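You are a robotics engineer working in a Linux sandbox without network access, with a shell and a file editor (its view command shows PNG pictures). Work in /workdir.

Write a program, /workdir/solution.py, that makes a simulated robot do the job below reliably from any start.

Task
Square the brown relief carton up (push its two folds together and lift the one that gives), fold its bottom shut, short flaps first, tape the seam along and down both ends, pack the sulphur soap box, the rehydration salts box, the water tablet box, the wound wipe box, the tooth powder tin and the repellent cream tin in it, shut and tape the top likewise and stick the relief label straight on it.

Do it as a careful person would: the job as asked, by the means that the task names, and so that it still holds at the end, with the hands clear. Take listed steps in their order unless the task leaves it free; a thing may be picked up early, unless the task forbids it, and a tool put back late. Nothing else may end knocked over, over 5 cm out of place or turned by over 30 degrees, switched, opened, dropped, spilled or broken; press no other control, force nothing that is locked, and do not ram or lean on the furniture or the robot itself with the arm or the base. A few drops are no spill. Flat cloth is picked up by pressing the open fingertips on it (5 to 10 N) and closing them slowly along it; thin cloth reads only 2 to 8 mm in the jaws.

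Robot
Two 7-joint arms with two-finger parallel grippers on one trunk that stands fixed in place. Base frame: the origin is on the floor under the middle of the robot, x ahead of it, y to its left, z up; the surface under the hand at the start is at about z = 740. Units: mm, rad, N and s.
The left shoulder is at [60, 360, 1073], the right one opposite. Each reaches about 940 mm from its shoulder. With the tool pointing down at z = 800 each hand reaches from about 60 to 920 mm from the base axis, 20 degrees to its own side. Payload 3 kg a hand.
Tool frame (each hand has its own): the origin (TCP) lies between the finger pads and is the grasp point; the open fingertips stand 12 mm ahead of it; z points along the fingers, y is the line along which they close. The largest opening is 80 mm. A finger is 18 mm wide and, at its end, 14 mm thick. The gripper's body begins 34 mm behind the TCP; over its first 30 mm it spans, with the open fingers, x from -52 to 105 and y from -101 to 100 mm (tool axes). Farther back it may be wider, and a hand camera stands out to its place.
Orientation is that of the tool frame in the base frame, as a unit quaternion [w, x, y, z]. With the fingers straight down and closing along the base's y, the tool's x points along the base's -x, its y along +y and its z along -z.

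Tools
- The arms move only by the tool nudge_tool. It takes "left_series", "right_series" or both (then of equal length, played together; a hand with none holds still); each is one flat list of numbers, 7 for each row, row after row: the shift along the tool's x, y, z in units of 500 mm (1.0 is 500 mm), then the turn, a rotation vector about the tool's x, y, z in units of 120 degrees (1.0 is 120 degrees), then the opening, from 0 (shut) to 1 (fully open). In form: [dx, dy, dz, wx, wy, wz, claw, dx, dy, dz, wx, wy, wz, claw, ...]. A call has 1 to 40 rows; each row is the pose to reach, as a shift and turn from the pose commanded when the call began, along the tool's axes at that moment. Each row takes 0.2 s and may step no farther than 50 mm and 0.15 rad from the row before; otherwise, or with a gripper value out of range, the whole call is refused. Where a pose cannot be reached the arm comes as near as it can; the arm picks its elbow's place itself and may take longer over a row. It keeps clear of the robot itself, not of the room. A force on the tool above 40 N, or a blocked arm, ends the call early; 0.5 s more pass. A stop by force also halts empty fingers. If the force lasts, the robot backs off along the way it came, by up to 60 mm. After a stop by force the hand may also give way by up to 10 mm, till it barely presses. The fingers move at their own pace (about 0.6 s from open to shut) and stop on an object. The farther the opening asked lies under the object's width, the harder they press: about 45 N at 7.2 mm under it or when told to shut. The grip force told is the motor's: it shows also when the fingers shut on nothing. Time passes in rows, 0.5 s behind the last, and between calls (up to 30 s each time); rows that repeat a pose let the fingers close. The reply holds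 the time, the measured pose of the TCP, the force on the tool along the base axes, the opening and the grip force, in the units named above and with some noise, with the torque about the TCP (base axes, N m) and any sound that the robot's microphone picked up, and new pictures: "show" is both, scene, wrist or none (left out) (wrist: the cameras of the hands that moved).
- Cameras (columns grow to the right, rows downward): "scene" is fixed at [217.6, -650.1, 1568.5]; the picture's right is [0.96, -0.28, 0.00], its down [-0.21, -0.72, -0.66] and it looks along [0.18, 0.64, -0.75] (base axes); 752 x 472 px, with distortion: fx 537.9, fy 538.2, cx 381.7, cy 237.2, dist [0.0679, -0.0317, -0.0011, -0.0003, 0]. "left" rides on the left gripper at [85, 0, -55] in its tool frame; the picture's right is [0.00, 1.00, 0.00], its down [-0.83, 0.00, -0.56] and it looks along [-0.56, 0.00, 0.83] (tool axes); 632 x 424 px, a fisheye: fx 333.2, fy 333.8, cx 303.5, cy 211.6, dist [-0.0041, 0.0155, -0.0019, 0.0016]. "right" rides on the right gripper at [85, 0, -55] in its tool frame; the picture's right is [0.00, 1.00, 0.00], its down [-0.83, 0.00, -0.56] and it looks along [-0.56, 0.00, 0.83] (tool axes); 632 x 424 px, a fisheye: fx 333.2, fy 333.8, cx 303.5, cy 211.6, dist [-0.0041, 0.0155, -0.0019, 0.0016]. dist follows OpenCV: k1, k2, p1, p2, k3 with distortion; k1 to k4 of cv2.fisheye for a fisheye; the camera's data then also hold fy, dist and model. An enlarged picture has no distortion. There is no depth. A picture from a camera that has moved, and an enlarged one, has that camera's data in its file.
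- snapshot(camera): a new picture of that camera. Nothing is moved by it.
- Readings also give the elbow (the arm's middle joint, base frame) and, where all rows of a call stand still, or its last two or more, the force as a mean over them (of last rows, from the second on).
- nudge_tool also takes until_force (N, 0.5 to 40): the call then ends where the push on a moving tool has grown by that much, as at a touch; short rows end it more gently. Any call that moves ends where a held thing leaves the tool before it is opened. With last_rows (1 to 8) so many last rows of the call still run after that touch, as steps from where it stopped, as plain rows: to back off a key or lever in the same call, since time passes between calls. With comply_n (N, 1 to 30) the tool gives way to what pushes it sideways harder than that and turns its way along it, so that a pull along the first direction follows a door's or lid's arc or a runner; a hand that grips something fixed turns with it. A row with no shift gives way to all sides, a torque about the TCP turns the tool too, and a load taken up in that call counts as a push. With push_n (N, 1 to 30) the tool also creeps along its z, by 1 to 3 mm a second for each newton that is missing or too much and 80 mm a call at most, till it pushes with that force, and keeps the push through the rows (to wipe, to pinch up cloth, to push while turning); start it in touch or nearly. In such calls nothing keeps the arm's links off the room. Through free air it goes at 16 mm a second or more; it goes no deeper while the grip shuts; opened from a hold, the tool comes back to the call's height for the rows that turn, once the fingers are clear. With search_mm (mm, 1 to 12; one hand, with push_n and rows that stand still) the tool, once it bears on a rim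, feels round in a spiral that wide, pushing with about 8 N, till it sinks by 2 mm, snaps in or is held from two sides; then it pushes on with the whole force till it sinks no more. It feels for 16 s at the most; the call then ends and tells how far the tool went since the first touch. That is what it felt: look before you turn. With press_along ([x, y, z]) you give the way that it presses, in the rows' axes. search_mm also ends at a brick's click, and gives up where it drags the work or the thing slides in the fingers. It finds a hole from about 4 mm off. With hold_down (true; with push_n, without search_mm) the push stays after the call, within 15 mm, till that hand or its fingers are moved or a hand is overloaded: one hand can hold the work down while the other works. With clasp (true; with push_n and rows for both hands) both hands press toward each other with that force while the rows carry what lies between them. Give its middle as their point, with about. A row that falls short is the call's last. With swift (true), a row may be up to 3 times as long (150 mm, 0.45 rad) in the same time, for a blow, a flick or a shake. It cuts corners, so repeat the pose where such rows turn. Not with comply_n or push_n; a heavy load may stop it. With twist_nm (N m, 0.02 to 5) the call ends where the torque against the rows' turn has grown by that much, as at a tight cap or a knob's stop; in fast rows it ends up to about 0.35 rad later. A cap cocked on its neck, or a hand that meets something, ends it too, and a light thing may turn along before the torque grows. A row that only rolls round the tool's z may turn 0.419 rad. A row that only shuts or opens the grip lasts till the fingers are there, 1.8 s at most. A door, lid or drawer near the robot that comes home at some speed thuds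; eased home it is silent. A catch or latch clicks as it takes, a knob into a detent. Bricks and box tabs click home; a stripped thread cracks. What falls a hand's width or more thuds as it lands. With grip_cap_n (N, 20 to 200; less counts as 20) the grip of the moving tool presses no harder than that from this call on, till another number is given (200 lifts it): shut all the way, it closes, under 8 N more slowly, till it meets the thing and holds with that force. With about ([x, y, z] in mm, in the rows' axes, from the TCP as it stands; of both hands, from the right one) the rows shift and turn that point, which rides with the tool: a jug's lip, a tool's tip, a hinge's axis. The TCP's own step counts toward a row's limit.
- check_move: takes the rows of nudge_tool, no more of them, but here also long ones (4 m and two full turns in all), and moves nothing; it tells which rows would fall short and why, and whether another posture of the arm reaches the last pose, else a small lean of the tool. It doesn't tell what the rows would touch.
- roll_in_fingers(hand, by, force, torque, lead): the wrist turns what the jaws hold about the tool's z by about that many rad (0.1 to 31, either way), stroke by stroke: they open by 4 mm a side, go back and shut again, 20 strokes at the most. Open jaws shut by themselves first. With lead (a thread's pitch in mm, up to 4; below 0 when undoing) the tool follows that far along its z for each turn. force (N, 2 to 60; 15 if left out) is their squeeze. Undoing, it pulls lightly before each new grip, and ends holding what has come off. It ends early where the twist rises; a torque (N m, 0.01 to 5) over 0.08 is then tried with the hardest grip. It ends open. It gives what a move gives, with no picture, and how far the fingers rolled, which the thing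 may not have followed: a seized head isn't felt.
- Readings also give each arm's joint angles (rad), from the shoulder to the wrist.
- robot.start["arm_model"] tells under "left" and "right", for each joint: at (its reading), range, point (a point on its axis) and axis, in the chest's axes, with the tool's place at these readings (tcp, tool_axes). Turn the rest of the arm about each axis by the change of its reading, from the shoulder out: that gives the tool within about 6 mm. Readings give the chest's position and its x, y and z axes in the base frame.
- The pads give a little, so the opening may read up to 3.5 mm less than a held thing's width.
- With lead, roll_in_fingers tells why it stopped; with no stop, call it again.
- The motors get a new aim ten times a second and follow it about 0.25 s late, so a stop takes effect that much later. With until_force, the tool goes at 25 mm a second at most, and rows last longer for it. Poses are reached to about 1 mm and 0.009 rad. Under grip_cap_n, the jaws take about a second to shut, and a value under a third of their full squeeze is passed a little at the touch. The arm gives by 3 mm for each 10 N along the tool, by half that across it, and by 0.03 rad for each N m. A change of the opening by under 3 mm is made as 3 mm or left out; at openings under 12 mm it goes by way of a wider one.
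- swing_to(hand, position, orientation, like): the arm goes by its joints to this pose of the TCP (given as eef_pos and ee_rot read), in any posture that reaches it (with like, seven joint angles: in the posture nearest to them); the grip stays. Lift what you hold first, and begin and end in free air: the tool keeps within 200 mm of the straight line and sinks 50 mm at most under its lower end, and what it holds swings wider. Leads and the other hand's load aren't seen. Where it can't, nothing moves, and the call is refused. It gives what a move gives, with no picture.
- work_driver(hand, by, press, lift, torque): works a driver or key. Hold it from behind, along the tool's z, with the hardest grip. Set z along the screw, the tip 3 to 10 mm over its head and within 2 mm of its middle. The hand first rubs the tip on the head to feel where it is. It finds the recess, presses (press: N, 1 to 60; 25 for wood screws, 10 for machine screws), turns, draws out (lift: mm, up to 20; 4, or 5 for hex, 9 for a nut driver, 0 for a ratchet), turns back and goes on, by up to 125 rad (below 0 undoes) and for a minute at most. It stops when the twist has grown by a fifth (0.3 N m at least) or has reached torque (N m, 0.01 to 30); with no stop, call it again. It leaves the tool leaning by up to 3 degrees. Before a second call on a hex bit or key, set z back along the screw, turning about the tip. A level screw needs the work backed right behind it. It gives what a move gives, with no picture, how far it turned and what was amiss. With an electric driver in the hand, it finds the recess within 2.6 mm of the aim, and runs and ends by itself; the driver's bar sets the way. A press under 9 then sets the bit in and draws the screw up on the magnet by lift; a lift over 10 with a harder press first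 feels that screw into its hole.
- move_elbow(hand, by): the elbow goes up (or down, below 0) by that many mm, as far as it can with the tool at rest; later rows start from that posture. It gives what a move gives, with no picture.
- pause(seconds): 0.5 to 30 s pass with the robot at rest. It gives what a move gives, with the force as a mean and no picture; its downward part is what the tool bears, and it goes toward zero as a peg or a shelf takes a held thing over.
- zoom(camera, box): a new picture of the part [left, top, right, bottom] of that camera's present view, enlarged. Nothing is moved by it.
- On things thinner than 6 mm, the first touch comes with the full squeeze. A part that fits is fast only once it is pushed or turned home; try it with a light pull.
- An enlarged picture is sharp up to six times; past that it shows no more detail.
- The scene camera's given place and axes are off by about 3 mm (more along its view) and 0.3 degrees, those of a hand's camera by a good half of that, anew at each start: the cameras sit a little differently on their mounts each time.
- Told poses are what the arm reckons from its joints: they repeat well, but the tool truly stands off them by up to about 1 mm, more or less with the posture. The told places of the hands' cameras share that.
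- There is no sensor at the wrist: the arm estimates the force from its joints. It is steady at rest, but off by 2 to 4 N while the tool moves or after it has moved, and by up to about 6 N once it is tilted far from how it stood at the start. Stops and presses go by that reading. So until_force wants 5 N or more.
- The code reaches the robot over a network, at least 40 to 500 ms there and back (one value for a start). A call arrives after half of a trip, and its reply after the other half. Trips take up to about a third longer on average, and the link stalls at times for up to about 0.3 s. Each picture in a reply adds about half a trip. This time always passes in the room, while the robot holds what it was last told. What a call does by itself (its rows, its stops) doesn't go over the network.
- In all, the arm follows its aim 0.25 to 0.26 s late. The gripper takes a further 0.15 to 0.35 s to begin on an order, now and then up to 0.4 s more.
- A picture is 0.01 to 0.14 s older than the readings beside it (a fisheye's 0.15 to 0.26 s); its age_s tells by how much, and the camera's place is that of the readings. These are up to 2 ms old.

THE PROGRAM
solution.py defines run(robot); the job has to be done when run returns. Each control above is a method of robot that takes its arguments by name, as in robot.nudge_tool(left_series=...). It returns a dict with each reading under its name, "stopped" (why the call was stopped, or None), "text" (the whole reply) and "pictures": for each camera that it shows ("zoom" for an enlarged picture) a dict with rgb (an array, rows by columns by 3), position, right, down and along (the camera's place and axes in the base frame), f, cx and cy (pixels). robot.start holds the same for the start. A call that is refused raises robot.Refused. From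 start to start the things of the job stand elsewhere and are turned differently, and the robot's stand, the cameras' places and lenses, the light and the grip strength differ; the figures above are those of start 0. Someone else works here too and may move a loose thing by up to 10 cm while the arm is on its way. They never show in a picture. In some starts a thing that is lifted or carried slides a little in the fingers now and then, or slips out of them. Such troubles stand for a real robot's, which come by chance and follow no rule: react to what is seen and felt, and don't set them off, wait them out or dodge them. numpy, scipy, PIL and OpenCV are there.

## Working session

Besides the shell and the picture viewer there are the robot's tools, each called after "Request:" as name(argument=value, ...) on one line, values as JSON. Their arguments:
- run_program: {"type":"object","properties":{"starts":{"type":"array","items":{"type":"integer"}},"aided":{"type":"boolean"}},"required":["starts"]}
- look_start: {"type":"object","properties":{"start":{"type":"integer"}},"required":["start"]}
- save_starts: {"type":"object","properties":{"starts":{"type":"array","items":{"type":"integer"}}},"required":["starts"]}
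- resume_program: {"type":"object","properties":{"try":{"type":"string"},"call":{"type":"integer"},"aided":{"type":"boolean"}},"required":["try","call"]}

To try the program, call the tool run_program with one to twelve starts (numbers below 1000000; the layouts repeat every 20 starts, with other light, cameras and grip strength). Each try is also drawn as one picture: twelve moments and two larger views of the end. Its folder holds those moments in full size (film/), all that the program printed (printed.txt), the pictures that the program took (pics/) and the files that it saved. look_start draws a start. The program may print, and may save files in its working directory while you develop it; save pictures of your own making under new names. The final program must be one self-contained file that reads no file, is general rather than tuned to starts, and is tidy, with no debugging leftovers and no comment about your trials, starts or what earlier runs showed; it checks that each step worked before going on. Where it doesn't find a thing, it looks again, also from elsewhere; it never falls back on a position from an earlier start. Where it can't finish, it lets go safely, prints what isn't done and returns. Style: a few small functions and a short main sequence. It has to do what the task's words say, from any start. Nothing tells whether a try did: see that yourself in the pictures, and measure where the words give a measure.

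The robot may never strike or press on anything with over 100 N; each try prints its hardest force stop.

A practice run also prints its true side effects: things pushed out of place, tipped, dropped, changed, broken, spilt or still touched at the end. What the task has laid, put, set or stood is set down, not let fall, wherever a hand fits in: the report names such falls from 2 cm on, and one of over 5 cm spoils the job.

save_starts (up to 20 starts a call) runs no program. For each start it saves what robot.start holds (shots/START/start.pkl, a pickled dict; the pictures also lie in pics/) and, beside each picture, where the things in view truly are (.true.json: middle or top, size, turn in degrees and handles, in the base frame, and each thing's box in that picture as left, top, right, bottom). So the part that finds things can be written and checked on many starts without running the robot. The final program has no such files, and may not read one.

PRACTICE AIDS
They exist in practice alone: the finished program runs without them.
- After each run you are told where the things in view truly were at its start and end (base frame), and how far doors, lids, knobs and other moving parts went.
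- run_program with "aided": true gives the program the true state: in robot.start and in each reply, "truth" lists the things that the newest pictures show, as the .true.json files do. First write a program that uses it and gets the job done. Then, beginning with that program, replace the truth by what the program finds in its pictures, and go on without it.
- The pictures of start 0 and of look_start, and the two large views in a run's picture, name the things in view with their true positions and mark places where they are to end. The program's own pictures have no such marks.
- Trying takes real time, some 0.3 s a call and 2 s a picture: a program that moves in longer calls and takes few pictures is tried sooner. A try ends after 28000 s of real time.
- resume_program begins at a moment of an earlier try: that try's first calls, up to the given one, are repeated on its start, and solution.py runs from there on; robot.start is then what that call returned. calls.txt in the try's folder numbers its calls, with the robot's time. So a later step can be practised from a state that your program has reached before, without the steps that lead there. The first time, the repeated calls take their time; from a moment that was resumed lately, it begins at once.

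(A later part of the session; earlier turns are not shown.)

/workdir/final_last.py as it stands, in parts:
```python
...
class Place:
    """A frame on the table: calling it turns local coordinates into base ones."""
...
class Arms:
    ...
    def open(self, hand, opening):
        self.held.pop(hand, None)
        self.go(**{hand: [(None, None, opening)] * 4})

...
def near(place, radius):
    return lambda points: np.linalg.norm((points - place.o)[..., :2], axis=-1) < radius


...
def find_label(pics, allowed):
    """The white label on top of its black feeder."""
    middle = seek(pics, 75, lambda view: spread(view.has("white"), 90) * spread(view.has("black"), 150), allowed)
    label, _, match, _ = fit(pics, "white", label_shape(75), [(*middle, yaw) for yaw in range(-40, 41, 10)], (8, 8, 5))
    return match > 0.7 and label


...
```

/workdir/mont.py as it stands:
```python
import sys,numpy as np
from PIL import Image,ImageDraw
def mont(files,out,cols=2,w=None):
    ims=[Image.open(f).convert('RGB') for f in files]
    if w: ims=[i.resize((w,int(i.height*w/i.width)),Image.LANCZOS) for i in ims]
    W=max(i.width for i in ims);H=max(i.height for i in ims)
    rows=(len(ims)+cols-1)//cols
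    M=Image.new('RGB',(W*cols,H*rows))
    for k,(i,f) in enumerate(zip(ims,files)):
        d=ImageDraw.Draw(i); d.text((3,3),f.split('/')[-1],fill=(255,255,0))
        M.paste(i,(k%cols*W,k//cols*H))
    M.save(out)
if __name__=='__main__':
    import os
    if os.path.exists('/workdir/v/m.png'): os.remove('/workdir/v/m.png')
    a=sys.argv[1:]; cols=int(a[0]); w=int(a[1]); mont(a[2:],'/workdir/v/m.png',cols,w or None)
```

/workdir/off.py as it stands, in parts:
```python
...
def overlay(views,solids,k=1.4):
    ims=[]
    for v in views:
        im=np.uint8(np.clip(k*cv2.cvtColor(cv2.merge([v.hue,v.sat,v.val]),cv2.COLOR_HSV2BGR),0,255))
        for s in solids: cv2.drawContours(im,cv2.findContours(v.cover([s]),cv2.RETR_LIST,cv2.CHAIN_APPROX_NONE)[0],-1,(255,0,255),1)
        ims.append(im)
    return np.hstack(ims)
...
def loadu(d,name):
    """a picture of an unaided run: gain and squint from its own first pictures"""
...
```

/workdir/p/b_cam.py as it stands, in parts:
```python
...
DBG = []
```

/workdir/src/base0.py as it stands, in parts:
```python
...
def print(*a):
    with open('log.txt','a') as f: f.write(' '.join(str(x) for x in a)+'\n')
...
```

```bash
cd /workdir; cat p/a_core.py
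```

```text
"""Sets up the relief carton, packs it, tapes it shut and labels it.

Things are found by their colours in the hand cameras' pictures, and placed by fitting their outlines.
Lengths are in mm and angles in degrees; heights count from the bench. STEPS, at the end, is the job.
"""
from collections import namedtuple
from contextlib import suppress
from functools import partial
from itertools import product

import cv2
import numpy as np
from scipy.optimize import minimize
from scipy.spatial.transform import Rotation

X, Y, Z = np.eye(3)
SIDE = {"left": 1, "right": -1}
HANDS = SIDE.items()
SHOULDER = {"left": (60, 360), "right": (60, -360)}
TABLE = 740.0
TIP = 12.0                      # fingertips ahead of the grasp point
CARRY = 270.0                   # a height that clears everything on the bench
STILL = (None, None, None)      # a way point that changes nothing
ANY = np.inf                    # slack for a move that need not arrive


class Trouble(Exception):
    """A step did not work."""


class Slipped(Trouble):
    """A held thing left the fingers."""


def check(worked, complaint):
    if not worked:
        raise Trouble(complaint)


# ---------------------------------------------------------------- geometry

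def vec(*v):
    return np.array(v, float)


def floats(values):
    return [float(v) for v in values]


def sin(deg):
    return np.sin(np.radians(deg))


def cos(deg):
    return np.cos(np.radians(deg))


def unit(v):
    return np.asarray(v, float) / np.linalg.norm(v)


def wrap(deg, period=360):
    return (deg + period / 2) % period - period / 2


def rot(axis, deg):
    return Rotation.from_rotvec(axis * np.radians(deg)).as_matrix()


def rotvec(R):
    return Rotation.from_matrix(R).as_rotvec()


def down(yaw):
    """Fingers down; at yaw 0 they close along y and the camera is on the robot's side."""
    return rot(Z, yaw) @ np.diag([-1.0, 1.0, -1.0])


def reach(hand, p):
    return np.linalg.norm(p[:2] - SHOULDER[hand])


def lifted(pose, by):
    return pose[0] + by * Z, pose[1], pose[2]


def gap(a, b):
    """How far two poses are apart, in mm."""
    return max(np.linalg.norm(a[0] - b[0]), 90 * np.linalg.norm(rotvec(a[1].T @ b[1])))


def azimuth(hand, p):
    x, y = p[:2] - SHOULDER[hand]
    return np.degrees(np.arctan2(y, x))


def twist(hand, pose):
    """How far from mid-range the wrist of a hand pointing down is turned."""
    yaw = np.degrees(np.arctan2(-pose[1][0, 1], pose[1][1, 1]))
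    return wrap(yaw - azimuth(hand, pose[0]) + 45 * SIDE[hand])


def elbow_up(hand, pose):
    """Roughly the joint angles of an arm that has its hand pointing down and its elbow on top."""
    return np.radians([-SIDE[hand] * azimuth(hand, pose[0]), 10, 0, 120, 0, 60, SIDE[hand] * twist(hand, pose) - 45])


class Place:
    """A frame on the table: calling it turns local coordinates into base ones."""

    def __init__(self, x, y, yaw, z=0, pitch=0, roll=0):
        self.o, self.yaw, self.z, self.pitch, self.roll = vec(x, y, TABLE + z), yaw, z, pitch, roll
        self.R = Rotation.from_euler("ZYX", (yaw, pitch, roll), degrees=True).as_matrix()

    def __call__(self, *v):
        return self.o + self.R @ vec(*v)

    def points(self, local):
        return self.o + np.array(local) @ self.R.T

    def local(self, p):
        return (p - self.o) @ self.R

    def moved(self, dx=0, dy=0, turn=0):
        return Place(*self(dx, dy, 0)[:2], self.yaw + turn, self.z)

    def tips(self, at, R, opening=None):
        """Hand pose with the fingertips' middle at a local point, turned by a local R."""
        R = self.R @ R
        return self(*at) - TIP * R[:, 2], R, opening


# ---------------------------------------------------------------- motion

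class Arms:
    """Moves the hands through absolute poses (position, rotation, opening in mm)."""

    def __init__(self, robot):
        self.robot, self.now = robot, robot.start
        self.aim = {h: (*self.pose(h), 80.0) for h, _ in HANDS}
        self.squint = {h: np.zeros(3) for h, _ in HANDS}
        self.gain = {h: np.ones(3) for h, _ in HANDS}
        self.held, self.pressing = {}, {}

    def pose(self, hand):
        w, x, y, z = self.now[hand + "_ee_rot"]
        return vec(*self.now[hand + "_eef_pos"]), Rotation.from_quat([x, y, z, w]).as_matrix()

    def force(self, hand):
        return vec(*self.now[hand + "_force"])

    def width(self, hand):
        return self.now[hand + "_grip_width"]

    def last_heard(self, sound):
        return any(line.startswith("heard") and line.endswith(sound) for line in self.now["text"].splitlines())

    def sync(self, *hands):
        for h in hands or self.aim:
            self.aim[h] = (*self.pose(h), self.aim[h][2])

    def rows(self, ways, step):
        """Cuts way points into rows, equally many for each hand; None keeps a value."""
        last = {h: self.aim[h] for h in ways}
        rows = []
        for i in range(max(map(len, ways.values()))):
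            goal = {h: tuple(a if v is None else v for a, v in zip(last[h], w[min(i, len(w) - 1)]))
                    for h, w in ways.items()}
            turn = {h: rotvec(last[h][1].T @ goal[h][1]) for h in ways}
            n = max(1, *(int(np.ceil(max(np.linalg.norm(goal[h][0] - last[h][0]) / step,
                                         np.linalg.norm(turn[h]) / 0.12) - 1e-6)) for h in ways))
            for t in np.arange(1, n + 1) / n:
                rows.append({h: (last[h][0] + t * (goal[h][0] - last[h][0]),
                                 last[h][1] @ Rotation.from_rotvec(t * turn[h]).as_matrix(),
                                 goal[h][2]) for h in ways})
            last = goal
        return rows

    def series(self, hand, rows):
        p0, R0, _ = self.aim[hand]
        return [float(v) for p, R, opening in (row[hand] for row in rows)
                for v in (*R0.T @ (p - p0) / 500, *rotvec(R0.T @ R) / np.radians(120), opening / 80)]

    def go(self, step=40, show="none", slack=14, **kw):
        """go(left=way, right=way, ...); returns True if until_force ended the move."""
        ways = {h: kw.pop(h) for h, _ in HANDS if h in kw}
        self.follow_creep({h: self.pressing.pop(h) for h in ways if h in self.pressing})
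        rows = self.rows({h: w if isinstance(w, list) else [w] for h, w in ways.items()}, step)
        goal = rows[-1]
        while rows:
            n = 1
            while n < min(40, len(rows)) and all(
                    np.linalg.norm(rotvec(self.aim[h][1].T @ rows[n][h][1])) < 2 for h in ways):
                n += 1
            part, rows = rows[:n], rows[n:]
            self.now = self.robot.nudge_tool(show="none" if rows else show, **kw,
                                             **{h + "_series": self.series(h, part) for h in ways})
            self.aim.update(part[-1])
            if self.now["stopped"]:
                self.sync()
            elif "push_n" in kw:
                self.follow_creep(dict.fromkeys(ways, kw["push_n"]))
            if self.touched():
                return True
            if any(gap(self.pose(h), self.aim[h]) > 14 for h in ways):
                self.sync(*ways)
                check(all(gap(self.pose(h), goal[h]) <= slack for h in ways), "a pose was out of reach")
                break
        return False

    def touched(self):
        """Whether the last move ended at an awaited touch; anything else that ended it is trouble."""
        stopped = self.now["stopped"] or ""
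        for h, width in self.held.items():
            if self.width(h) < width - 10 or "left the tool" in stopped:
                del self.held[h]
                raise Slipped(f"something slipped out of the {h} hand")
        check(not stopped or "as much as was asked" in stopped, stopped)
        return bool(stopped)

    def both(self, poses, **kw):
        """Follows a list of {hand: pose}."""
        return self.go(**{h: [p[h] for p in poses] for h in poses[0]}, **kw)

    def follow_creep(self, newtons):
        """A pressing hand finds its own height; its aim lies lower by as much as the arm gives."""
        for h, newton in newtons.items():
            p, R, opening = self.aim[h]
            self.aim[h] = vec(*p[:2], self.pose(h)[0][2] - 0.15 * newton * (1 + R[2, 2] ** 2)), R, opening

    def shifted(self, hand, by, opening=None):
        return self.aim[hand][0] + by, None, opening

    def raised(self, hand, height):
        return self.shifted(hand, Z * max(0, TABLE + height - self.aim[hand][0][2]))

    def grip(self, hand, newton=200):
        self.go(**{hand: [(None, None, 0)] * 4}, grip_cap_n=newton)
        self.held[hand] = self.width(hand)
        return self.held[hand]

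    def open(self, hand, opening):
        self.held.pop(hand, None)
        self.go(**{hand: [(None, None, opening)] * 4})

    def press(self, hand, newton, way=(STILL,) * 8, **kw):
        """Follows the way while pressing down."""
        self.go(**{hand: list(way)}, push_n=newton, press_along=floats(-self.aim[hand][1][2]), **kw)

    def hold_down(self, hand, newton, rows=8):
        self.press(hand, newton, [STILL] * rows, hold_down=True)
        self.pressing[hand] = newton

    def swing(self, hand, pose, like=None):
        """Goes to a pose in a posture like the one given; if it must, it goes straight and changes posture there."""
        x, y, z, w = Rotation.from_matrix(pose[1]).as_quat()
        by_joints = partial(self.robot.swing_to, hand=hand, position=floats(pose[0]), orientation=floats((w, x, y, z)),
                            like=floats(like or elbow_up(hand, pose)))
        try:
            self.now = by_joints()
        except self.robot.Refused:
            self.go(**{hand: pose}, slack=ANY)
            with suppress(self.robot.Refused):
                self.now = by_joints()
        self.sync(hand)
        self.touched()

    def rise(self, hand):
        """Goes up clear of the bench; an arm too folded or stretched for that makes for its middle reach as well."""
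        self.go(**{hand: self.raised(hand, CARRY)}, slack=ANY)
        p = self.raised(hand, CARRY)[0]
        if p[2] > self.aim[hand][0][2] + 80:
            p[:2] += unit(p[:2] - SHOULDER[hand]) * np.clip(500 - reach(hand, p), -120, 120)
            self.go(**{hand: (p, None, None)}, step=20, slack=80)

    def travel(self, hand, pose, slack=80):
        """Takes the hand over everything on the bench to a pose."""
        above = vec(*pose[0][:2], max(pose[0][2], TABLE + CARRY))
        above[:2] -= unit(above[:2] - SHOULDER[hand]) * max(0, reach(hand, above) - 750)
        self.rise(hand)
        self.swing(hand, (above, *pose[1:]))
        self.go(**{hand: pose}, slack=slack)

    def look(self, *hands):
        """Comes to rest and gives those hands' pictures."""
        self.go(show="wrist", **{h: STILL for h in hands})
        self.sync(*hands)
        return [self.picture(h) for h in hands]

    def look_from(self, **ways):
        self.go(slack=ANY, **ways)
        return self.look(*ways)

    def picture(self, hand):
        pic = self.now["pictures"][hand]
        axes = np.array([pic["right"], pic["down"], pic["along"]])
        return dict(pic, axes=Rotation.from_rotvec(self.squint[hand]).as_matrix().T @ axes, opening=self.width(hand),
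                    rgb=develop(pic["rgb"], self.gain[hand]))

    def wait(self, seconds):
        self.now = self.robot.pause(seconds=seconds)
```

```bash
cd /workdir; sed -n 380,427p runs/174_start1022/calls.txt | paste - - - - | cut -c1-200; P=runs/174_start1022/pics; python3 mont.py 3 500 $P/384_left.png $P/384_right.png $P/447_left.png $P/451_right.png $P/458_left.png $P/462_left.png $P/481_left.png $P/485_left.png $P/494_left.png $P/513_left.png $P/527_left.png $P/531_left.png
```

```text
380 1026.7 s nudge_tool	381 1028.2 s nudge_tool	382 1031.0 s nudge_tool	383 1033.2 s nudge_tool
384 1035.6 s nudge_tool	385 1040.0 s nudge_tool	386 1041.4 s nudge_tool	387 1044.0 s nudge_tool
388 1046.1 s nudge_tool	389 1047.7 s nudge_tool	390 1052.2 s nudge_tool	391 1053.2 s nudge_tool
392 1055.1 s swing_to	393 1056.1 s nudge_tool	394 1057.2 s nudge_tool	395 1058.7 s nudge_tool
396 1062.3 s swing_to	397 1063.3 s nudge_tool	398 1064.4 s nudge_tool	399 1068.8 s nudge_tool
400 1071.7 s nudge_tool	401 1075.7 s nudge_tool	402 1077.6 s nudge_tool	403 1081.0 s nudge_tool
404 1082.1 s nudge_tool	405 1083.7 s nudge_tool	406 1085.7 s swing_to	407 1086.7 s nudge_tool
408 1087.8 s nudge_tool	409 1091.3 s swing_to	410 1092.9 s nudge_tool	411 1094.3 s nudge_tool
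412 1095.9 s nudge_tool	413 1097.9 s nudge_tool	414 1099.2 s nudge_tool	415 1102.7 s nudge_tool
416 1103.7 s nudge_tool	417 1104.7 s nudge_tool	418 1107.7 s swing_to	419 1108.7 s nudge_tool
420 1109.7 s nudge_tool	421 1113.3 s swing_to	422 1115.5 s nudge_tool	423 1120.0 s nudge_tool
424 1121.0 s nudge_tool	425 1123.3 s swing_to	426 1124.4 s nudge_tool	427 1125.4 s nudge_tool
```

View /workdir/v/m.png

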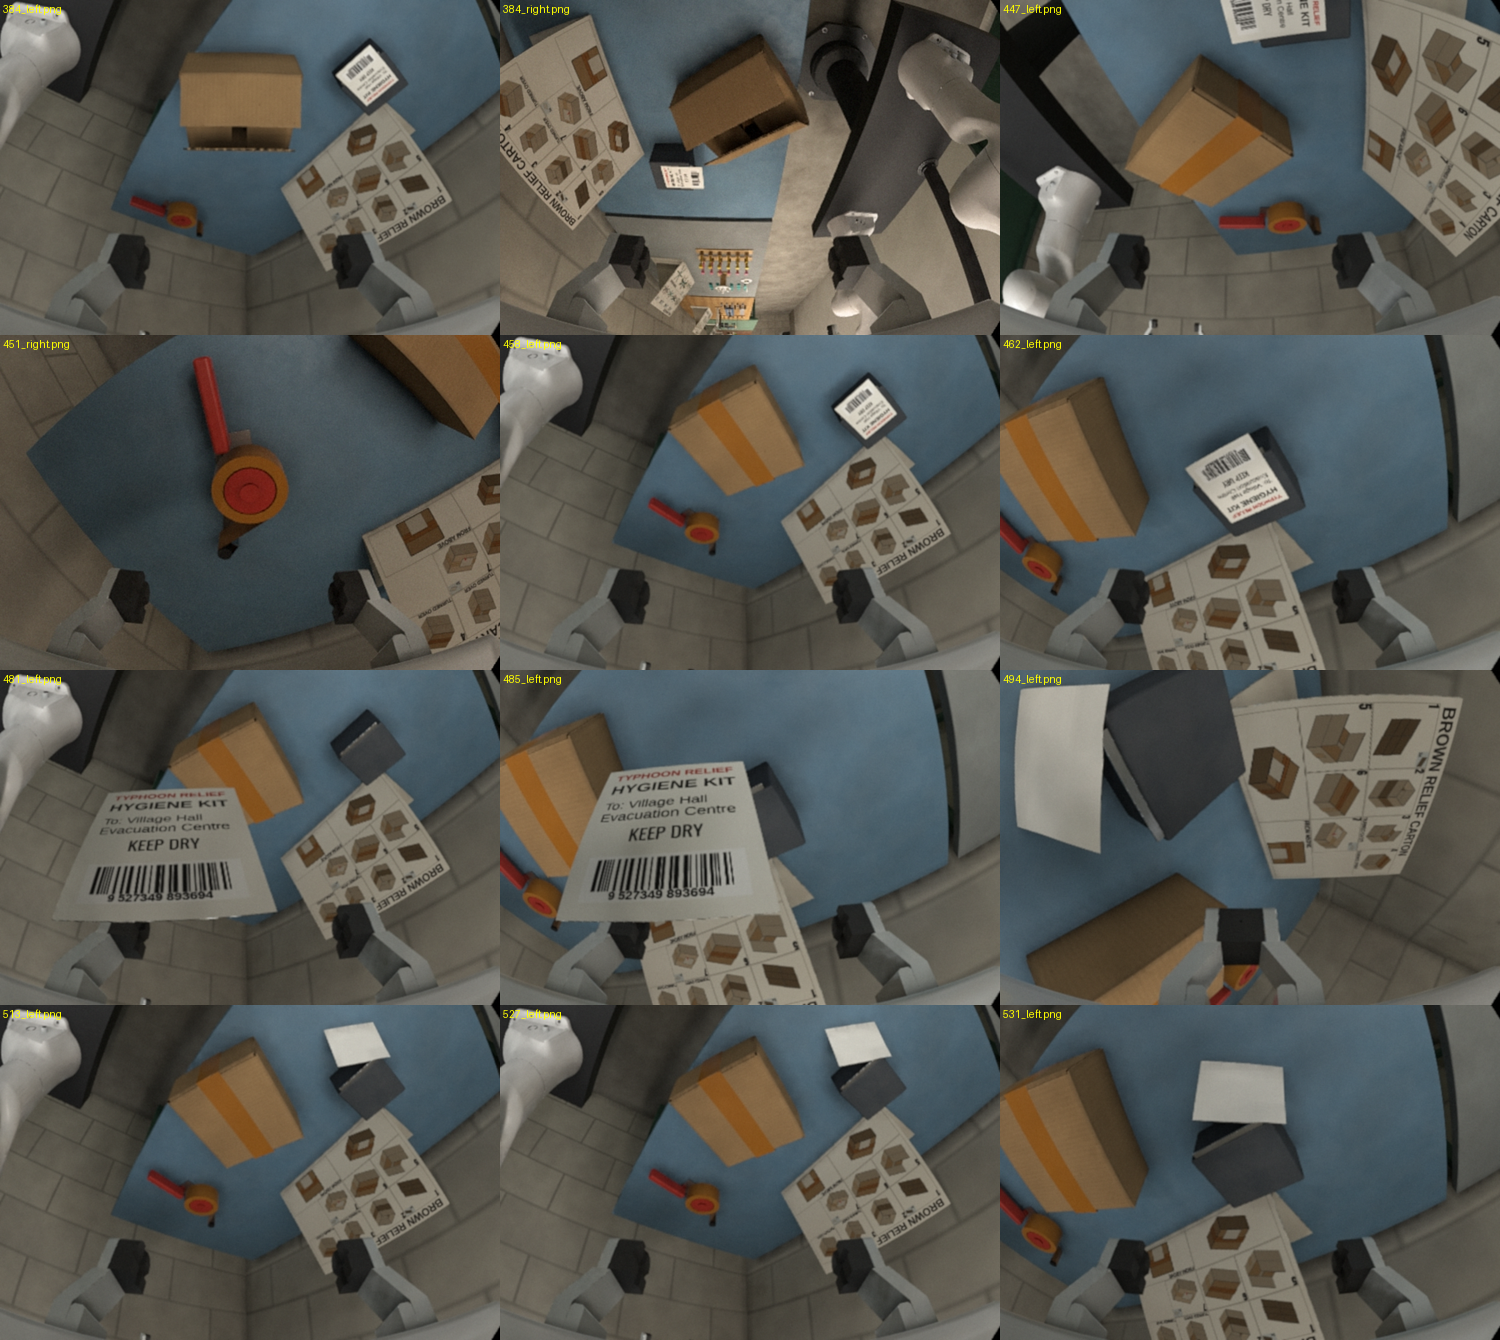

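```bash
cd /workdir; cat p/c_things.py; cat p/b_cam.py; cat off.py
```

```text
# ---------------------------------------------------------------- the things and their shapes

LONG, WIDE = 111.0, 97.0        # half the carton's outer length and width
FLAP = 95.0
RIM, UPTURNED = 94.0, 186.5     # height of the upper creases, upright and bottom up
FLOOR = 8.0
SPLAYED = -62, 0, -62, 0        # the flaps' angles during the packing
SEAM = 33                       # the seam's heading at which the right arm can tape it

GOODS = {"sulphur soap box": ("yellow", (78, 48, 28)), "rehydration salts box": ("orange", (72, 48, 32)),
         "water tablet box": ("blue", (70, 42, 24)), "wound wipe box": ("green", (66, 50, 30)),
         "tooth powder tin": ("red", (46, 46, 34)), "repellent cream tin": ("purple", (50, 50, 28))}

# the tape gun's side plate and the middle of its handle, from the middle of the roll
PLATE = [(-79, 14, -28), (-79, -40, -28), (107, -72, -28), (116, -58, -28), (21, 18, -28)]
HANDLE = vec(-123.5, -27.5, 0)


def flat_shape(place):
    """The flat carton; its place is the middle of the long wall that lies underneath."""
    return [block(place, (-141, 141), (-301, 111), (0, 12))]


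def tube_shape(place, corner):
    """The opened carton on that wall, with the angle that the next wall makes with the bench."""
    return [place.points([(x, y - s * cos(corner), 1 + s * sin(corner))
                          for x in (-141, 141) for y in (-LONG, LONG) for s in (0, 2 * WIDE - 1)])]


def box_shape(crease):
    """The standing carton with its shear and the angles of the left, near, right and far flap."""
    def shape(place, shear, *flaps):
        solids = [block(Place(0, 0, 0), (-LONG, LONG), (-WIDE, WIDE), (0, crease))]
        for side, phi in zip((0, 90, 180, 270), np.clip(flaps, -120, 90)):
            a, b = (WIDE, LONG) if side % 180 else (LONG, WIDE)
            solids.append(Place(0, 0, side).points([(x, b - s * sin(phi), crease + s * cos(phi) + 2)
                                                    for x in (3 - a, a - 3) for s in (0, FLAP - 2)]))
        return [place.points(c - TABLE * Z + np.outer(c[:, 1], X) * sin(shear)) for c in solids]
    return shape


def gun_shape(place):
    """The red parts of the tape gun: handle and hub."""
    return [block(place, (-153, -26), (-32, -7), (17, 42)), disc(place.moved(34, 8), 37, (56,))]


def gun_parts(gun, view):
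    """Masks of the red and the brown that a gun shows in a view; its frame is at the middle of the roll."""
    side = gun.local(view.eye)[2]
    hub = view.cover([disc(gun, 37, (np.copysign(25, side),))]) * (abs(side) > 25)
    red = hub | view.cover([block(gun, (-187, -60), (-38.5, -16.5), (-17, 17))])
    clear = 1 - view.cover([gun.points(PLATE)]) * (side < -28)
    tape = gun.points([(x, y, z) for x, y in ((40, 33), (115, -52)) for z in (-24, 24)])
    return red * clear, view.cover([disc(gun, 52, (-25, 25)), tape]) * (1 - red) * clear


def label_shape(z):
    return lambda place: [block(place, (-55, 55), (-45.5, 45.5), (z,))]


def good_shape(size, base=0):
    """A box, an upright tin or a tin on its side, at a height above the bench."""
    def shape(place, z=base):
        z = max(z, 0)
        if l == w:
            return [disc(place, l / 2, (z, z + h))]
        if l == h:
            return [place.points([(l / 2 * cos(t), y, z + h / 2 * (1 + sin(t)))
                                  for t in range(0, 360, 20) for y in (-w / 2, w / 2)])]
        return [block(place, (-l / 2, l / 2), (-w / 2, w / 2), (z, z + h))]

    l, w, h = size
    return shape


def near(place, radius):
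    return lambda points: np.linalg.norm((points - place.o)[..., :2], axis=-1) < radius


def alike(a, b, distance, turn):
    return near(a, distance)(b.o) and abs(wrap(a.yaw - b.yaw)) < turn


def find_flat(pics, allowed):
    middle = seek(pics, 5, lambda view: spread(view.has("card"), 280), allowed)
    guesses = [(*Place(*middle, yaw)(0, 95, 0)[:2], yaw) for yaw in range(-60, 61, 15)]
    found = fit(pics, "card", flat_shape, guesses, (20, 20, 8))
    return found.match > 0.85 and found.place


def find_gun(pics, allowed):
    hub = seek(pics, 56, lambda view: spread(view.has("red"), 70), allowed)
    guesses = [(*Place(*hub, yaw)(-34, -8, 0)[:2], yaw) for yaw in range(-180, 180, 10)]
    found = fit(pics, "red", gun_shape, guesses, (8, 8, 5))
    return found.match > 0.75 and found.place


def misfit(views, scores, v):
    gun = Place(*v)
    sunk = max(0, TABLE - 5 - gun.points(PLATE)[:, 2].min())
    return 100 * sunk - sum(cv2.sumElems(score * mask)[0] for view, both in zip(views, scores)
                            for score, mask in zip(both, gun_parts(gun, view)))


def same_handle(gun):
    """Other poses of the gun that have the handle in the same place."""
    for way, roll in product((1, -1), range(0, 360, 90)):
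        yaw, pitch = gun.yaw + 90 * (1 - way), way * gun.pitch
        x, y, z = gun(*HANDLE) - Place(0, 0, yaw, 0, pitch, roll)(*HANDLE)
        yield x, y, yaw, z, pitch, roll


def find_fallen(pics, allowed, seam):
    """The frame of a gun that lies any way up, and perhaps on something else; tape on the seam is not its roll."""
    def heat(view):
        red = view.has("red")
        return spread(view.has("roll") & (view.cover(seam) == 0) | red, 100) * np.sqrt(spread(red, 280))

    def best_of(starts):
        return min((descend(loss, [start], (15, 15, 8, 15, 10, 20)) for start in starts), key=loss)

    middles = [vec(*seek(pics, z + 20, heat, allowed), z) for z in (30, 55, 130, 220)]
    views = [View(pic, middles[2] + TABLE * Z, 330, 300) for pic in pics]
    sharp = [(2 * view.score("red"), (view.score("roll") + np.float32(view.has("card")) / 4) * (1 - view.cover(seam)))
             for view in views]
    soft = [[cv2.GaussianBlur(np.maximum(score, 0), (0, 0), 3) - 0.3 for score in both] for both in sharp]
    loss = partial(misfit, views, sharp)
    best = best_of(min(((x + off * sin(yaw), y - off * cos(yaw), yaw, z, pitch, roll) for x, y, z in middles
                        for yaw in range(0, 360, 12) for off in (-20, 0, 20)), key=partial(misfit, views, soft))
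                   for roll, pitch in ((0, 0), (90, -7), (135, 0), (180, 0), (225, 0), (270, -22), (270, 35)))
    best = best_of([best, *same_handle(Place(*best))])
    DBG.append((views,best,-loss(best)/len(views)/views[0].scale**2))
    return -loss(best) > 300 * len(views) and Place(*best)


def find_label(pics, allowed):
    """The white label on top of its black feeder."""
    middle = seek(pics, 75, lambda view: spread(view.has("white"), 90) * spread(view.has("black"), 150), allowed)
    label, _, match, _ = fit(pics, "white", label_shape(75), [(*middle, yaw) for yaw in range(-40, 41, 10)], (8, 8, 5))
    return match > 0.7 and label


def seek_good(pics, z, colour, allowed):
    return seek(pics, z, lambda view: spread(view.has(colour) + 0.2 * view.has("white"), 48), allowed)


def find_good(pics, allowed, colour, size, z=0):
    """The place and size of one of the goods that lies a known way up."""
    middle = seek_good(pics, z + size[2], colour, allowed)
    found = fit(pics, colour, good_shape(size, z), [(*middle, yaw) for yaw in range(0, 180, 15)], (6, 6, 10), True)
    return found.match > 0.38 and (Place(*found.place.o[:2], found.place.yaw, z), size)


def find_stray(pics, allowed, colour, size):
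    """The same for one that may lie any way up, and on something else."""
    l, w, h = size
    middles = {z: seek_good(pics, z + h, colour, allowed) for z in (0, 30, 75)}
    guesses = [(*middle, yaw, z) for z, middle in middles.items() for yaw in range(0, 180, 15)]
    found, size = max(((fit(pics, colour, good_shape(size), guesses, (6, 6, 10, 8), True), size)
                       for size in {(l, w, h), (l, h, w), (w, h, l)}), key=lambda option: option[0].area)
    z = found.rest[0] if found.rest[0] > 7 else 0
    return found.match > 0.38 and (Place(*found.place.o[:2], found.place.yaw, z), size)


def survey(arms, hand, place):
    """Pictures of a place, from one side after another."""
    for turn, tilts, distance in ((0, (5, 30), 400), (-50, (18, 30), 450), (45, (18, 30), 500)):
        tilt = np.interp(reach(hand, place.o), (350, 700), tilts)
        arms.travel(hand, camera_pose(place.o, azimuth(hand, place.o) + turn, tilt, distance), ANY)
        yield arms.look(hand)[0]


def search(arms, hand, place, find, *what):
    for pic in survey(arms, hand, place):
        found = find([pic], near(place, 220), *what)
        if found:
            return found
    raise Trouble("a thing was nowhere to be seen")


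def view_pose(box, hand):
    return camera_pose(box(0, 0, 110), -55 if hand == "left" else 90, 38, 520)


def look_round(arms, poses):
    """Pictures from a high pose of each hand; an arm that has tied itself up gets its elbow back on top."""
    arms.go(slack=ANY, **{h: [arms.raised(h, 350), poses[h]] for h in SIDE})
    for h in "right", "left":
        if abs(arms.now[h + "_joint angles"][2]) > 0.6 or gap(arms.aim[h], poses[h]) > 14:
            arms.travel(h, poses[h], ANY)
    return arms.look(*SIDE)


def carton_views(arms, box):
    return look_round(arms, {h: view_pose(box, h) for h in SIDE})


def find_tube(arms, flat):
    """The place of the opened carton while it lies on its wall, and the angle at its corner."""
    guesses = [(*flat(dx, dy, 0)[:2], flat.yaw, 85) for dx in (-50, 0, 50) for dy in range(-160, 41, 20)]
    tube, (corner,), match, _ = fit(carton_views(arms, flat.moved(0, -70)), "card", tube_shape, guesses, (15, 15, 5, 8))
    check(match > 0.85, "the opened carton does not lie as it should")
    return tube, corner


def find_box(arms, bench, flaps, box=None, pics=None):
    """Measures the place of the standing carton and the angles of its flaps, beginning with those expected."""
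    box = box or bench.box
    guesses = [(*box(dx, dy, 0)[:2], box.yaw + turn, 0, *flaps)
               for dx in (-50, 0, 50) for dy in (-50, 0, 50) for turn in range(-30, 31, 15)]
    pics = pics or carton_views(arms, box)
    found = fit(pics, "card", box_shape(bench.crease), guesses, (15, 15, 6, 4, 15, 15, 15, 15))
    check(found.match > 0.7, "the carton does not stand as it should")
    bench.box, bench.flaps = found.place, found.rest[1:]


# ---------------------------------------------------------------- the bench

def hand_points(pose):
    """Points on the underside of a hand."""
    p, R, opening = pose
    fingers = [(x, s * (opening / 2 + t), z) for x in (-9, 9) for s in (-1, 1)
               for z, t in ((12, 0), (12, 14), (-10, 18), (-34, 26))]
    body = [(x, y, -34) for x in (-31, 31) for y in np.linspace(-101, 101, 9)]
    camera = [(x, y, z) for x, z in ((65, -34), (105, -34), (-52, -44)) for y in (-25, 25)]
    return p + np.array(fingers + body + camera) @ R.T


def wrist_points(hand, pose):
    """Points round the wrist, which stands out toward the shoulder."""
    p, R, _ = pose
    ring = np.array([(120 * cos(t), 120 * sin(t), -147) for t in range(0, 360, 20)])
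    return p - 88 * vec(*unit(p[:2] - SHOULDER[hand]), 0) + ring @ R.T


def open_carton(place):
    """The blocks that the carton takes with its flaps."""
    return [(place, (226, 360, 145)), (place, (226, 200, 190))]


def room(points, blocks):
    """Least distance of the points from blocks (place, size) that stand on the bench."""
    return min(((abs(place.local(points)) - vec(*size) * [.5, .5, 1]).max(1)).min() for place, size in blocks)


class Bench:
    """Where everything was last seen, and the places chosen to work at."""

    def __init__(self, arms):
        self.gun_home = self.box = self.crease = self.flaps = None
        self.packed, self.failed = [], []
        pics = calibrate(arms, {"left": vec(430, 160, TABLE), "right": vec(430, -490, TABLE)})
        self.find_edges(pics)
        pics += arms.look_from(left=camera_pose(vec(self.front + 300, self.left - 150, TABLE), 0, 24, 560),
                               right=camera_pose(vec(self.front + 300, self.left - 720, TABLE), 0, 24, 560))
        self.find_things(arms, pics[::2], pics[1::2])
        self.choose_places(pics[1::2])

    def find_edges(self, pics):
        views = plan(pics)
        blue = cv2.erode(np.uint8(sum(view.has("bench") for view in views) > 0), np.ones((5, 5))) > 0
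        low, high = np.percentile(views[0].points[blue], (0.2, 99.8), axis=0)
        self.front, self.right, self.left = low[0] - 6, low[1] - 6, high[1] + 6

    def holds(self, points):
        x, y = points[..., 0], points[..., 1]
        return (x > self.front + 10) & (x < self.front + 480) & (y > self.right) & (y < self.left)

    def find_things(self, arms, left, right):
        def beside(low, high):
            return lambda p: self.holds(p) & (self.flat.local(p)[..., 1] > low) & (self.flat.local(p)[..., 1] < high)

        middle = Place(self.front + 200, (self.left + self.right) / 2, 0)
        self.flat = find_flat(left + right, self.holds) or search(arms, "right", middle, find_flat)
        self.gun = find_gun(right, beside(-900, -300)) or search(arms, "right", self.flat.moved(0, -420), find_gun)
        self.label = find_label(left, beside(115, 450)) or search(arms, "left", self.flat.moved(90, 200), find_label)
        self.feeder = [(self.label.moved(28), (120, 118, 76)), (self.label, (110, 91, 76))]
        self.goods = {name: find_good(left, lambda p: beside(115, 900)(p) & ~near(self.label, 70)(p), *look)
                      or search(arms, "left", self.label.moved(-60, 150), find_good, *look)
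                      for name, look in GOODS.items()}

    def blocks(self, but=None):
        return self.feeder + [good for name, good in self.goods.items() if name != but]

    def taken(self):
        """The room that the carton takes, flat, while it is opened and standing."""
        return [(place.moved(0, -95), (290, 480, 30)) for place in (self.flat, self.opening)] + [
            *open_carton(self.spot), (Place(*self.spot.o[:2], 0), (300, 300, 30))]

    def choose_places(self, pics):
        self.opening = Place(max(self.front + 115, 390), self.label.o[1] - 170, 0)
        while room(np.vstack([hand_points(self.opening.tips((0, 133, 1), down(-90), 45)),
                              block(self.opening, (-141, 141), (110,), (0,))]), self.blocks()) < 15:
            self.opening = self.opening.moved(0, -5)
        leaflet = np.vstack([v.points[cv2.erode(np.uint8(v.seen & (v.sat < 0.2) & (v.val > 70)), np.ones((4, 4))) > 0]
                             for v in plan(pics)] + [vec(999, self.label.o[1] - 170, 0)])
        x, y, _ = leaflet.T
        self.back = x[(x > self.front + 330) & (abs(y - self.label.o[1] + 170) < 60)].min()
        self.spot = max((Place(self.front + dx, self.label.o[1] - dy, SEAM)
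                         for dx in range(110, 290, 10) for dy in range(150, 380, 10)), key=self.worth)
        self.park = Place(self.front + 200, max(min(self.opening.o[1] - 510, self.spot.o[1] - 480), self.right + 75), 0)

    def worth(self, box):
        """How well a place suits the work on the standing carton."""
        feeder = np.vstack([block(p, (-l / 2, l / 2), (-w / 2, w / 2), (0,)) for p, (l, w, _) in self.feeder])
        tail = box(-380, 0, 0)
        margins = (770 - reach("left", box.o), reach("right", box.o) - 380, 705 - reach("right", box(106, -207, 0)),
                   reach("right", tail) - 100, reach("right", tail - vec(53, 53, 0)) - 95, tail[0] - 90,
                   room(feeder, [(box, (250, 390, 99)), (box.moved(190), (140, 110, 99))]),
                   room(hand_points(gun_grip(self.gun, 0, 60)), [(box, (2 * LONG, 2 * WIDE, RIM))]),
                   self.back - 195 - box.o[0], box.o[0] - self.front - 120, box.o[1] - self.right - 555)
        goods = room(np.array([place.o for place, _ in self.goods.values()]), [(box, (226, 366, 99))])
        return 3 * min(*margins, 0) + min(*margins, 30) + min(goods, 70) / 2


# ---------------------------------------------------------------- cameras

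BENCH = vec(60, 74, 82)
# ranges of a colour: hue, its tolerance, the least saturation and the least value
COLOURS = {"bench": [(199, 15, 0.1, 30)], "card": [(31, 12, 0.3, 18)], "roll": [(27, 12, 0.62, 20)],
           "red": [(1, 12, 0.25, 30)], "orange": [(23, 7, 0.4, 55), (28, 9, 0.55, 55)], "yellow": [(54, 13, 0.3, 30)],
           "green": [(115, 40, 0.2, 30)], "blue": [(226, 12, 0.28, 30), (220, 10, 0.44, 30)],
           "purple": [(278, 35, 0.2, 30)]}
Fit = namedtuple("Fit", "place rest match area")


def develop(raw, gain):
    """Takes the colour cast out; where the red is burnt out, glare would pass for grey and orange for yellow."""
    r, g, b = cv2.split(np.int16(raw))
    glare, orange = (r > 249) & (b > 200), (r > 249) & (g < 245) & (abs(g - b - 105) < 27)
    rgb = np.float32(raw * gain)
    rgb[glare] = np.maximum(rgb[glare], 160)
    rgb[orange, 0] = rgb[orange] @ (0, 2.6, -1.6)
    return cv2.GaussianBlur(rgb, (0, 0), 0.7)


def camera_pose(target, yaw, tilt, distance):
    """Hand pose whose camera has the target clear of the fingers; tilt 0 looks straight down."""
    R = rot(Z, yaw) @ rot(Y, 24 - tilt) @ down(0)
    return target - R @ (vec(85, 0, -55) + distance * vec(-sin(24), 0, cos(24))), R, 80


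def project(pic, points):
    """Pixels of base points in a hand camera's picture."""
    c = (points - pic["position"]) @ pic["axes"].T
    r = np.hypot(c[..., :1], c[..., 1:2]) + 1e-9
    t = np.arctan2(r, c[..., 2:])
    xy = c[..., :2] / r * t * np.polyval([*pic["dist"][::-1], 1], t * t)
    return xy * [pic["f"], pic["fy"]] + [pic["cx"], pic["cy"]]


def sample(pic, points):
    """Hue, saturation and value that a picture shows at an array of base points."""
    u, v = np.float32(project(pic, points)).transpose(2, 0, 1)
    return cv2.split(cv2.cvtColor(cv2.remap(pic["rgb"], u, v, cv2.INTER_LINEAR), cv2.COLOR_RGB2HSV))


class View:
    """The part of a picture around a point, cast on a plane that is level or faces the camera."""

    def __init__(self, pic, centre, half, n=320, level=False):
        self.eye, self.centre, self.n, self.scale = pic["position"], centre, n, n / 2 / half
        self.normal = Z if level else unit(centre - self.eye)
        ex = unit(np.cross(Y, self.normal))
        self.axes = np.array([ex, np.cross(self.normal, ex)])
        self.points = centre + (np.mgrid[:n, :n].T - n / 2) / self.scale @ self.axes
        self.hue, self.sat, self.val = sample(pic, self.points)
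        u, v = project(pic, self.points).transpose(2, 0, 1)
        past_fingers = (v < pic["cy"] + 68) | (abs(u - pic["cx"]) < 1.3 * pic["opening"])
        self.seen = (self.val > 0) & past_fingers & (v < pic["cy"] + 170)

    def has(self, colour):
        if colour == "white":
            return self.seen & (self.sat < 0.22) & (self.val > 1.3 * self.light())
        if colour == "black":
            return self.seen & (self.sat < 0.3) & (self.val < 0.8 * self.light()) & ~self.has("bench")
        return self.seen & np.any([(abs(wrap(self.hue - hue)) < within) & (self.sat > sat) & (self.val > val)
                                   for hue, within, sat, val in COLOURS[colour]], axis=0)

    def light(self):
        """The brightness of the bench nearby."""
        bench, size = np.float32(self.has("bench")), (int(250 * self.scale),) * 2
        return (cv2.blur(self.val * bench, size) + 1) / (cv2.blur(bench, size) + 1 / BENCH[2])

    def score(self, colour, glossy=False):
        """Positive where the colour is, negative where it surely is not."""
        own = self.has(colour) | glossy & self.seen & (self.val > 150) & ~self.has("card")
        return cv2.GaussianBlur(np.float32(np.select([own, self.has("bench"), self.seen], [1, -1, -0.25])), (0, 0), 1)

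    def cover(self, solids):
        """The outline of convex solids, each given by its corners, as a mask."""
        mask = np.zeros((self.n, self.n), np.uint8)
        for corners in solids:
            ray = corners - self.eye
            hit = self.eye + ray * ((self.centre - self.eye) @ self.normal / (ray @ self.normal))[:, None]
            pixels = (hit - self.centre) @ self.axes.T * self.scale + self.n / 2
            cv2.fillConvexPoly(mask, cv2.convexHull(np.int32(np.clip(pixels, -9e3, 9e3) * 16)), 1, shift=4)
        return mask


def colour_gain(pic, target):
    """What takes a camera's colour cast out, judged by the bench, which is the bluest large thing in view."""
    view = View(pic, target + 100 * X, 130, level=True)
    rgb = cv2.cvtColor(cv2.merge([view.hue, view.sat, view.val]), cv2.COLOR_HSV2RGB)[view.seen & (view.val > 35)]
    blue = rgb[:, 2] / (rgb[:, 0] + 1)
    return BENCH / np.median(rgb[abs(blue / np.percentile(blue, 85) - 1) < 0.12], axis=0)


def calibrate(arms, targets, height=490):
    """Turns each camera half round on the spot; how the picture shifts tells how it is off its told aim."""
    def turned(yaws):
        return {h: [camera_pose(targets[h], -s * yaw, 0, height) for yaw in yaws] for h, s in HANDS}

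    def tint(pic, target, half):
        view = View(pic, target, half, 2 * half, level=True)
        return cv2.GaussianBlur(view.sat * np.minimum(view.val, 80) * cos(view.hue - 20), (0, 0), 1.5)

    for (h, _), pic in zip(HANDS, arms.look_from(**turned((0, 60, 120, 180)))):
        arms.gain[h] = colour_gain(pic, targets[h])
    backward = [arms.picture(h) for h, _ in HANDS]
    for (h, _), first, second in zip(HANDS, arms.look_from(**turned((120, 60, 0))), backward):
        match = cv2.matchTemplate(tint(second, targets[h], 180), tint(first, targets[h], 150), cv2.TM_CCOEFF_NORMED)
        _, best, _, at = cv2.minMaxLoc(match)
        short('  cal',h,round(best,3),vec(*at)-30,arms.gain[h].round(2))
        if best > 0.8:
            arms.squint[h] = first["axes"] @ np.cross(-Z, (vec(*at, 30) - 30) / 2 / height)
    return [arms.picture(h) for h, _ in HANDS]


def block(place, x, y, z):
    return place.points([(a, b, c) for a in x for b in y for c in z])


def disc(place, radius, z):
    return place.points([(radius * cos(t), radius * sin(t), c) for t in range(0, 360, 20) for c in z])


def share(pic, colour, corners):
    """How much of a patch shows a colour."""
    view = View(pic, corners.mean(0), 160)
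    return view.has(colour)[view.cover([corners]) > 0].mean()


def plan(pics, z=0):
    """Views of the whole work area at a height above the bench, 4 mm to a pixel."""
    return [View(pic, vec(550, -250, TABLE + z), 800, 400, level=True) for pic in pics]


def spread(mask, size):
    return cv2.blur(np.float32(mask), (size // 4, size // 4))


def seek(pics, z, heat, allowed):
    """The allowed x, y at a height where heat(view) is greatest."""
    views = plan(pics, z)
    points = views[0].points
    total = sum(heat(view) for view in views) * allowed(points)
    return points.reshape(-1, 3)[total.argmax(), :2]


def descend(loss, guesses, steps):
    v = np.array(min(guesses, key=loss), float)
    for size in (1, 0.5, 0.2):
        options = {"initial_simplex": np.vstack([v, v + size * np.diag(steps)]), "xatol": 0.2, "fatol": 5}
        v = minimize(loss, v, method="Nelder-Mead", options=options).x
    return v


def fit(pics, colour, shape, guesses, steps, glossy=False):
    """Moves shape(place, *rest) till its outline suits the pictures best; the match runs from 0 to 1."""
    def masks(v):
        solids = shape(Place(*v[:3]), *v[3:])
        return [view.cover(solids) for view in views]

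    def loss(v):
        return -sum(cv2.sumElems(score * mask)[0] for score, mask in zip(scores, masks(v)))

    corners = np.vstack([c for g in guesses for c in shape(Place(*g[:3]), *g[3:])])
    middle = (corners.min(0) + corners.max(0)) / 2
    views = [View(pic, middle, 1.2 * np.linalg.norm(corners - middle, axis=1).max() + 30) for pic in pics]
    scores = [view.score(colour, glossy) for view in views]
    v = descend(loss, guesses, steps)
    inside = np.concatenate([score[mask > 0] for score, mask in zip(scores, masks(v))])
    DBG.append((views, scores, shape(Place(*v[:3]), *v[3:])))
    match = (inside > 0).sum() / (1 + max((inside != 0).sum(), inside.size / 3))
    return Fit(Place(*v[:3]), v[3:], match, inside.sum() / views[0].scale ** 2)
DBG = []
"""offline: the program's code plus loaders for a run's pictures"""
import glob,json,pickle,time,sys
exec(''.join(open(f).read() for f in sorted(glob.glob('/workdir/p/[a-y]_*.py'))))
def short(*a): print(*a)
from PIL import Image
def load(run,name):
    d=glob.glob(f'/workdir/runs/{run}*')[0]; 
    return loadf(f'{d}/pics/{name}.png',d)
def loadf(f,d):
    pic=json.load(open(f[:-4]+'.json')); pic['rgb']=np.array(Image.open(f).convert('RGB')); h=f[:-4].split('_')[-1]
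    sq=pickle.load(open(d+'/bench.pkl','rb'))[0]
    axes=np.array([pic["right"], pic["down"], pic["along"]]); pic['position']=np.array(pic['position'])
    return dict(pic, axes=Rotation.from_rotvec(sq[h]).as_matrix().T @ axes, opening=80,rgb=develop(pic["rgb"], sq['gain'][h]))
def overlay(views,solids,k=1.4):
    ims=[]
    for v in views:
        im=np.uint8(np.clip(k*cv2.cvtColor(cv2.merge([v.hue,v.sat,v.val]),cv2.COLOR_HSV2BGR),0,255))
        for s in solids: cv2.drawContours(im,cv2.findContours(v.cover([s]),cv2.RETR_LIST,cv2.CHAIN_APPROX_NONE)[0],-1,(255,0,255),1)
        ims.append(im)
    return np.hstack(ims)
CASES=[('106_start7',(175,179,183),(700,-220)),('106_start7',(304,308,312),(640,-350)),('100_start5',(86,90,95),(560,-600)),('100_start7',(172,176,180),(330,-790)),('100_start10',(391,396,400),(700,-290))]
import os
def last3(run,n):
    d=glob.glob(f'/workdir/runs/{run}*')[0]; return sorted(glob.glob(d+'/pics/*_right.png'))
def loadu(d,name):
    """a picture of an unaided run: gain and squint from its own first pictures"""
    h=name.split('_')[-1]
    def raw(n):
        pic=json.load(open(f'{d}/pics/{n}.json')); rgb=np.array(Image.open(f'{d}/pics/{n}.png').convert('RGB'))
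        pic['position']=np.array(pic['position']); return dict(pic,axes=np.array([pic["right"], pic["down"], pic["along"]]),opening=80,rgb=np.float32(rgb))
    f=sorted(glob.glob(f'{d}/pics/*_{h}.png'))[1].split('/')[-1][:-4]
    g=colour_gain(raw(f),vec(430,160 if h=='left' else -490,TABLE)); p=raw(name)
    return dict(p,rgb=develop(p['rgb'],g))
```

View /workdir/runs/174_start1022/pics/462_left.png

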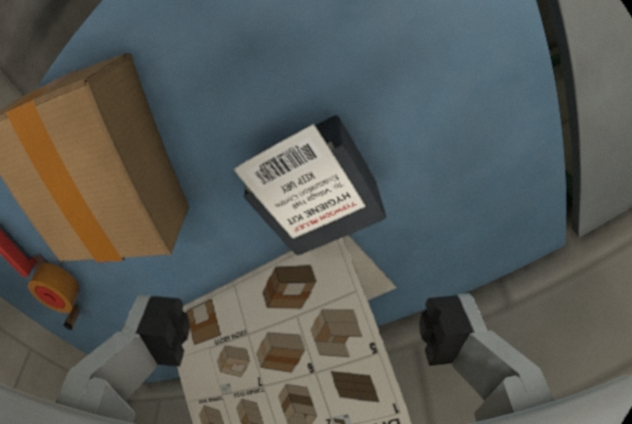

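Request:
save_starts(starts=[1022])

```text
shots/1022: start.pkl, pics/000_scene.true.json, pics/000_right.true.json, pics/000_left.true.json
```

```bash
cd /workdir; cat > t1.py <<'E'
exec(open('off.py').read())
d='runs/174_start1022'
for n in ('458_left','462_left','485_left'):
    p=loadu(d,n)
    l=find_label([p],near(Place(660,-20,0),220))
    print(n, l and (l.o.round(1),round(l.yaw,1)))
    if l:
        v,s,sol=DBG[-1]; cv2.imwrite(f'v/l_{n}.png',np.hstack([overlay(v,sol),cv2.cvtColor(np.uint8(127+127*s[0]),cv2.COLOR_GRAY2BGR)]))
E
python3 t1.py; ls runs/174_start1022/pics | head -20; grep -h -A12 -i 'label' shots/1022/pics/*.true.json 2>/dev/null | tr -d ' \n' | cut -c1-900
```

```text
458_left (array([653.5, -25.3, 740. ]), np.float64(-1.7))
462_left (array([654.9, -24.5, 740. ]), np.float64(-1.8))
485_left (array([625.3, -38.7, 740. ]), np.float64(-19.0))
000_left.json
000_left.png
000_right.json
000_right.png
000_scene.json
000_scene.png
004_left.json
004_left.png
004_right.json
004_right.png
008_left.json
008_left.png
008_right.json
008_right.png
011_left.json
011_left.png
011_right.json
011_right.png
020_left.json
020_left.png
{"time_s":0.0,"things":[{"name":"brownreliefcarton","centre":[474.0,-235.0,742.0],"size":[220.0,91.0,4.0],"yaw":-77.0,"tilt":0,"foot_top_z":[740.0,743.0],"box":[-20,-96,115,67]},{"name":"sulphursoapbox","centre":[457.0,142.0,754.0],"size":[78.0,48.0,28.0],"yaw":134.0,"tilt":0,"foot_top_z":[740.0,768.0],"box":[276,-124,391,-27]},{"name":"brownreliefcartoninside","top":[435.0,-243.0,838.0],"size":[208.0,178.0],"yaw":-77.0},{"name":"rehydrationsaltsbox","centre":[481.0,11.0,756.0],"size":[72.0,48.0,32.0],"yaw":-164.0,"tilt":0,"foot_top_z":[740.0,772.0],"box":[124,-96,234,8]},{"name":"watertabletbox","centre":[581.0,120.0,752.0],"size":[70.0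,42.0,24.0],"yaw":178.0,"tilt":0,"foot_top_z":[740.0,764.0],"box":[279,12,330,86]},{"name":"woundwipebox","centre":[442.0,-72.0,755.0],"size":[66.0,50.0,30.0],"yaw":-174.0,"tilt":0,"foot_top_z":[740.0,770.0],"box":[44,-117,164,-8]},{"name":"toothpowdertin
```

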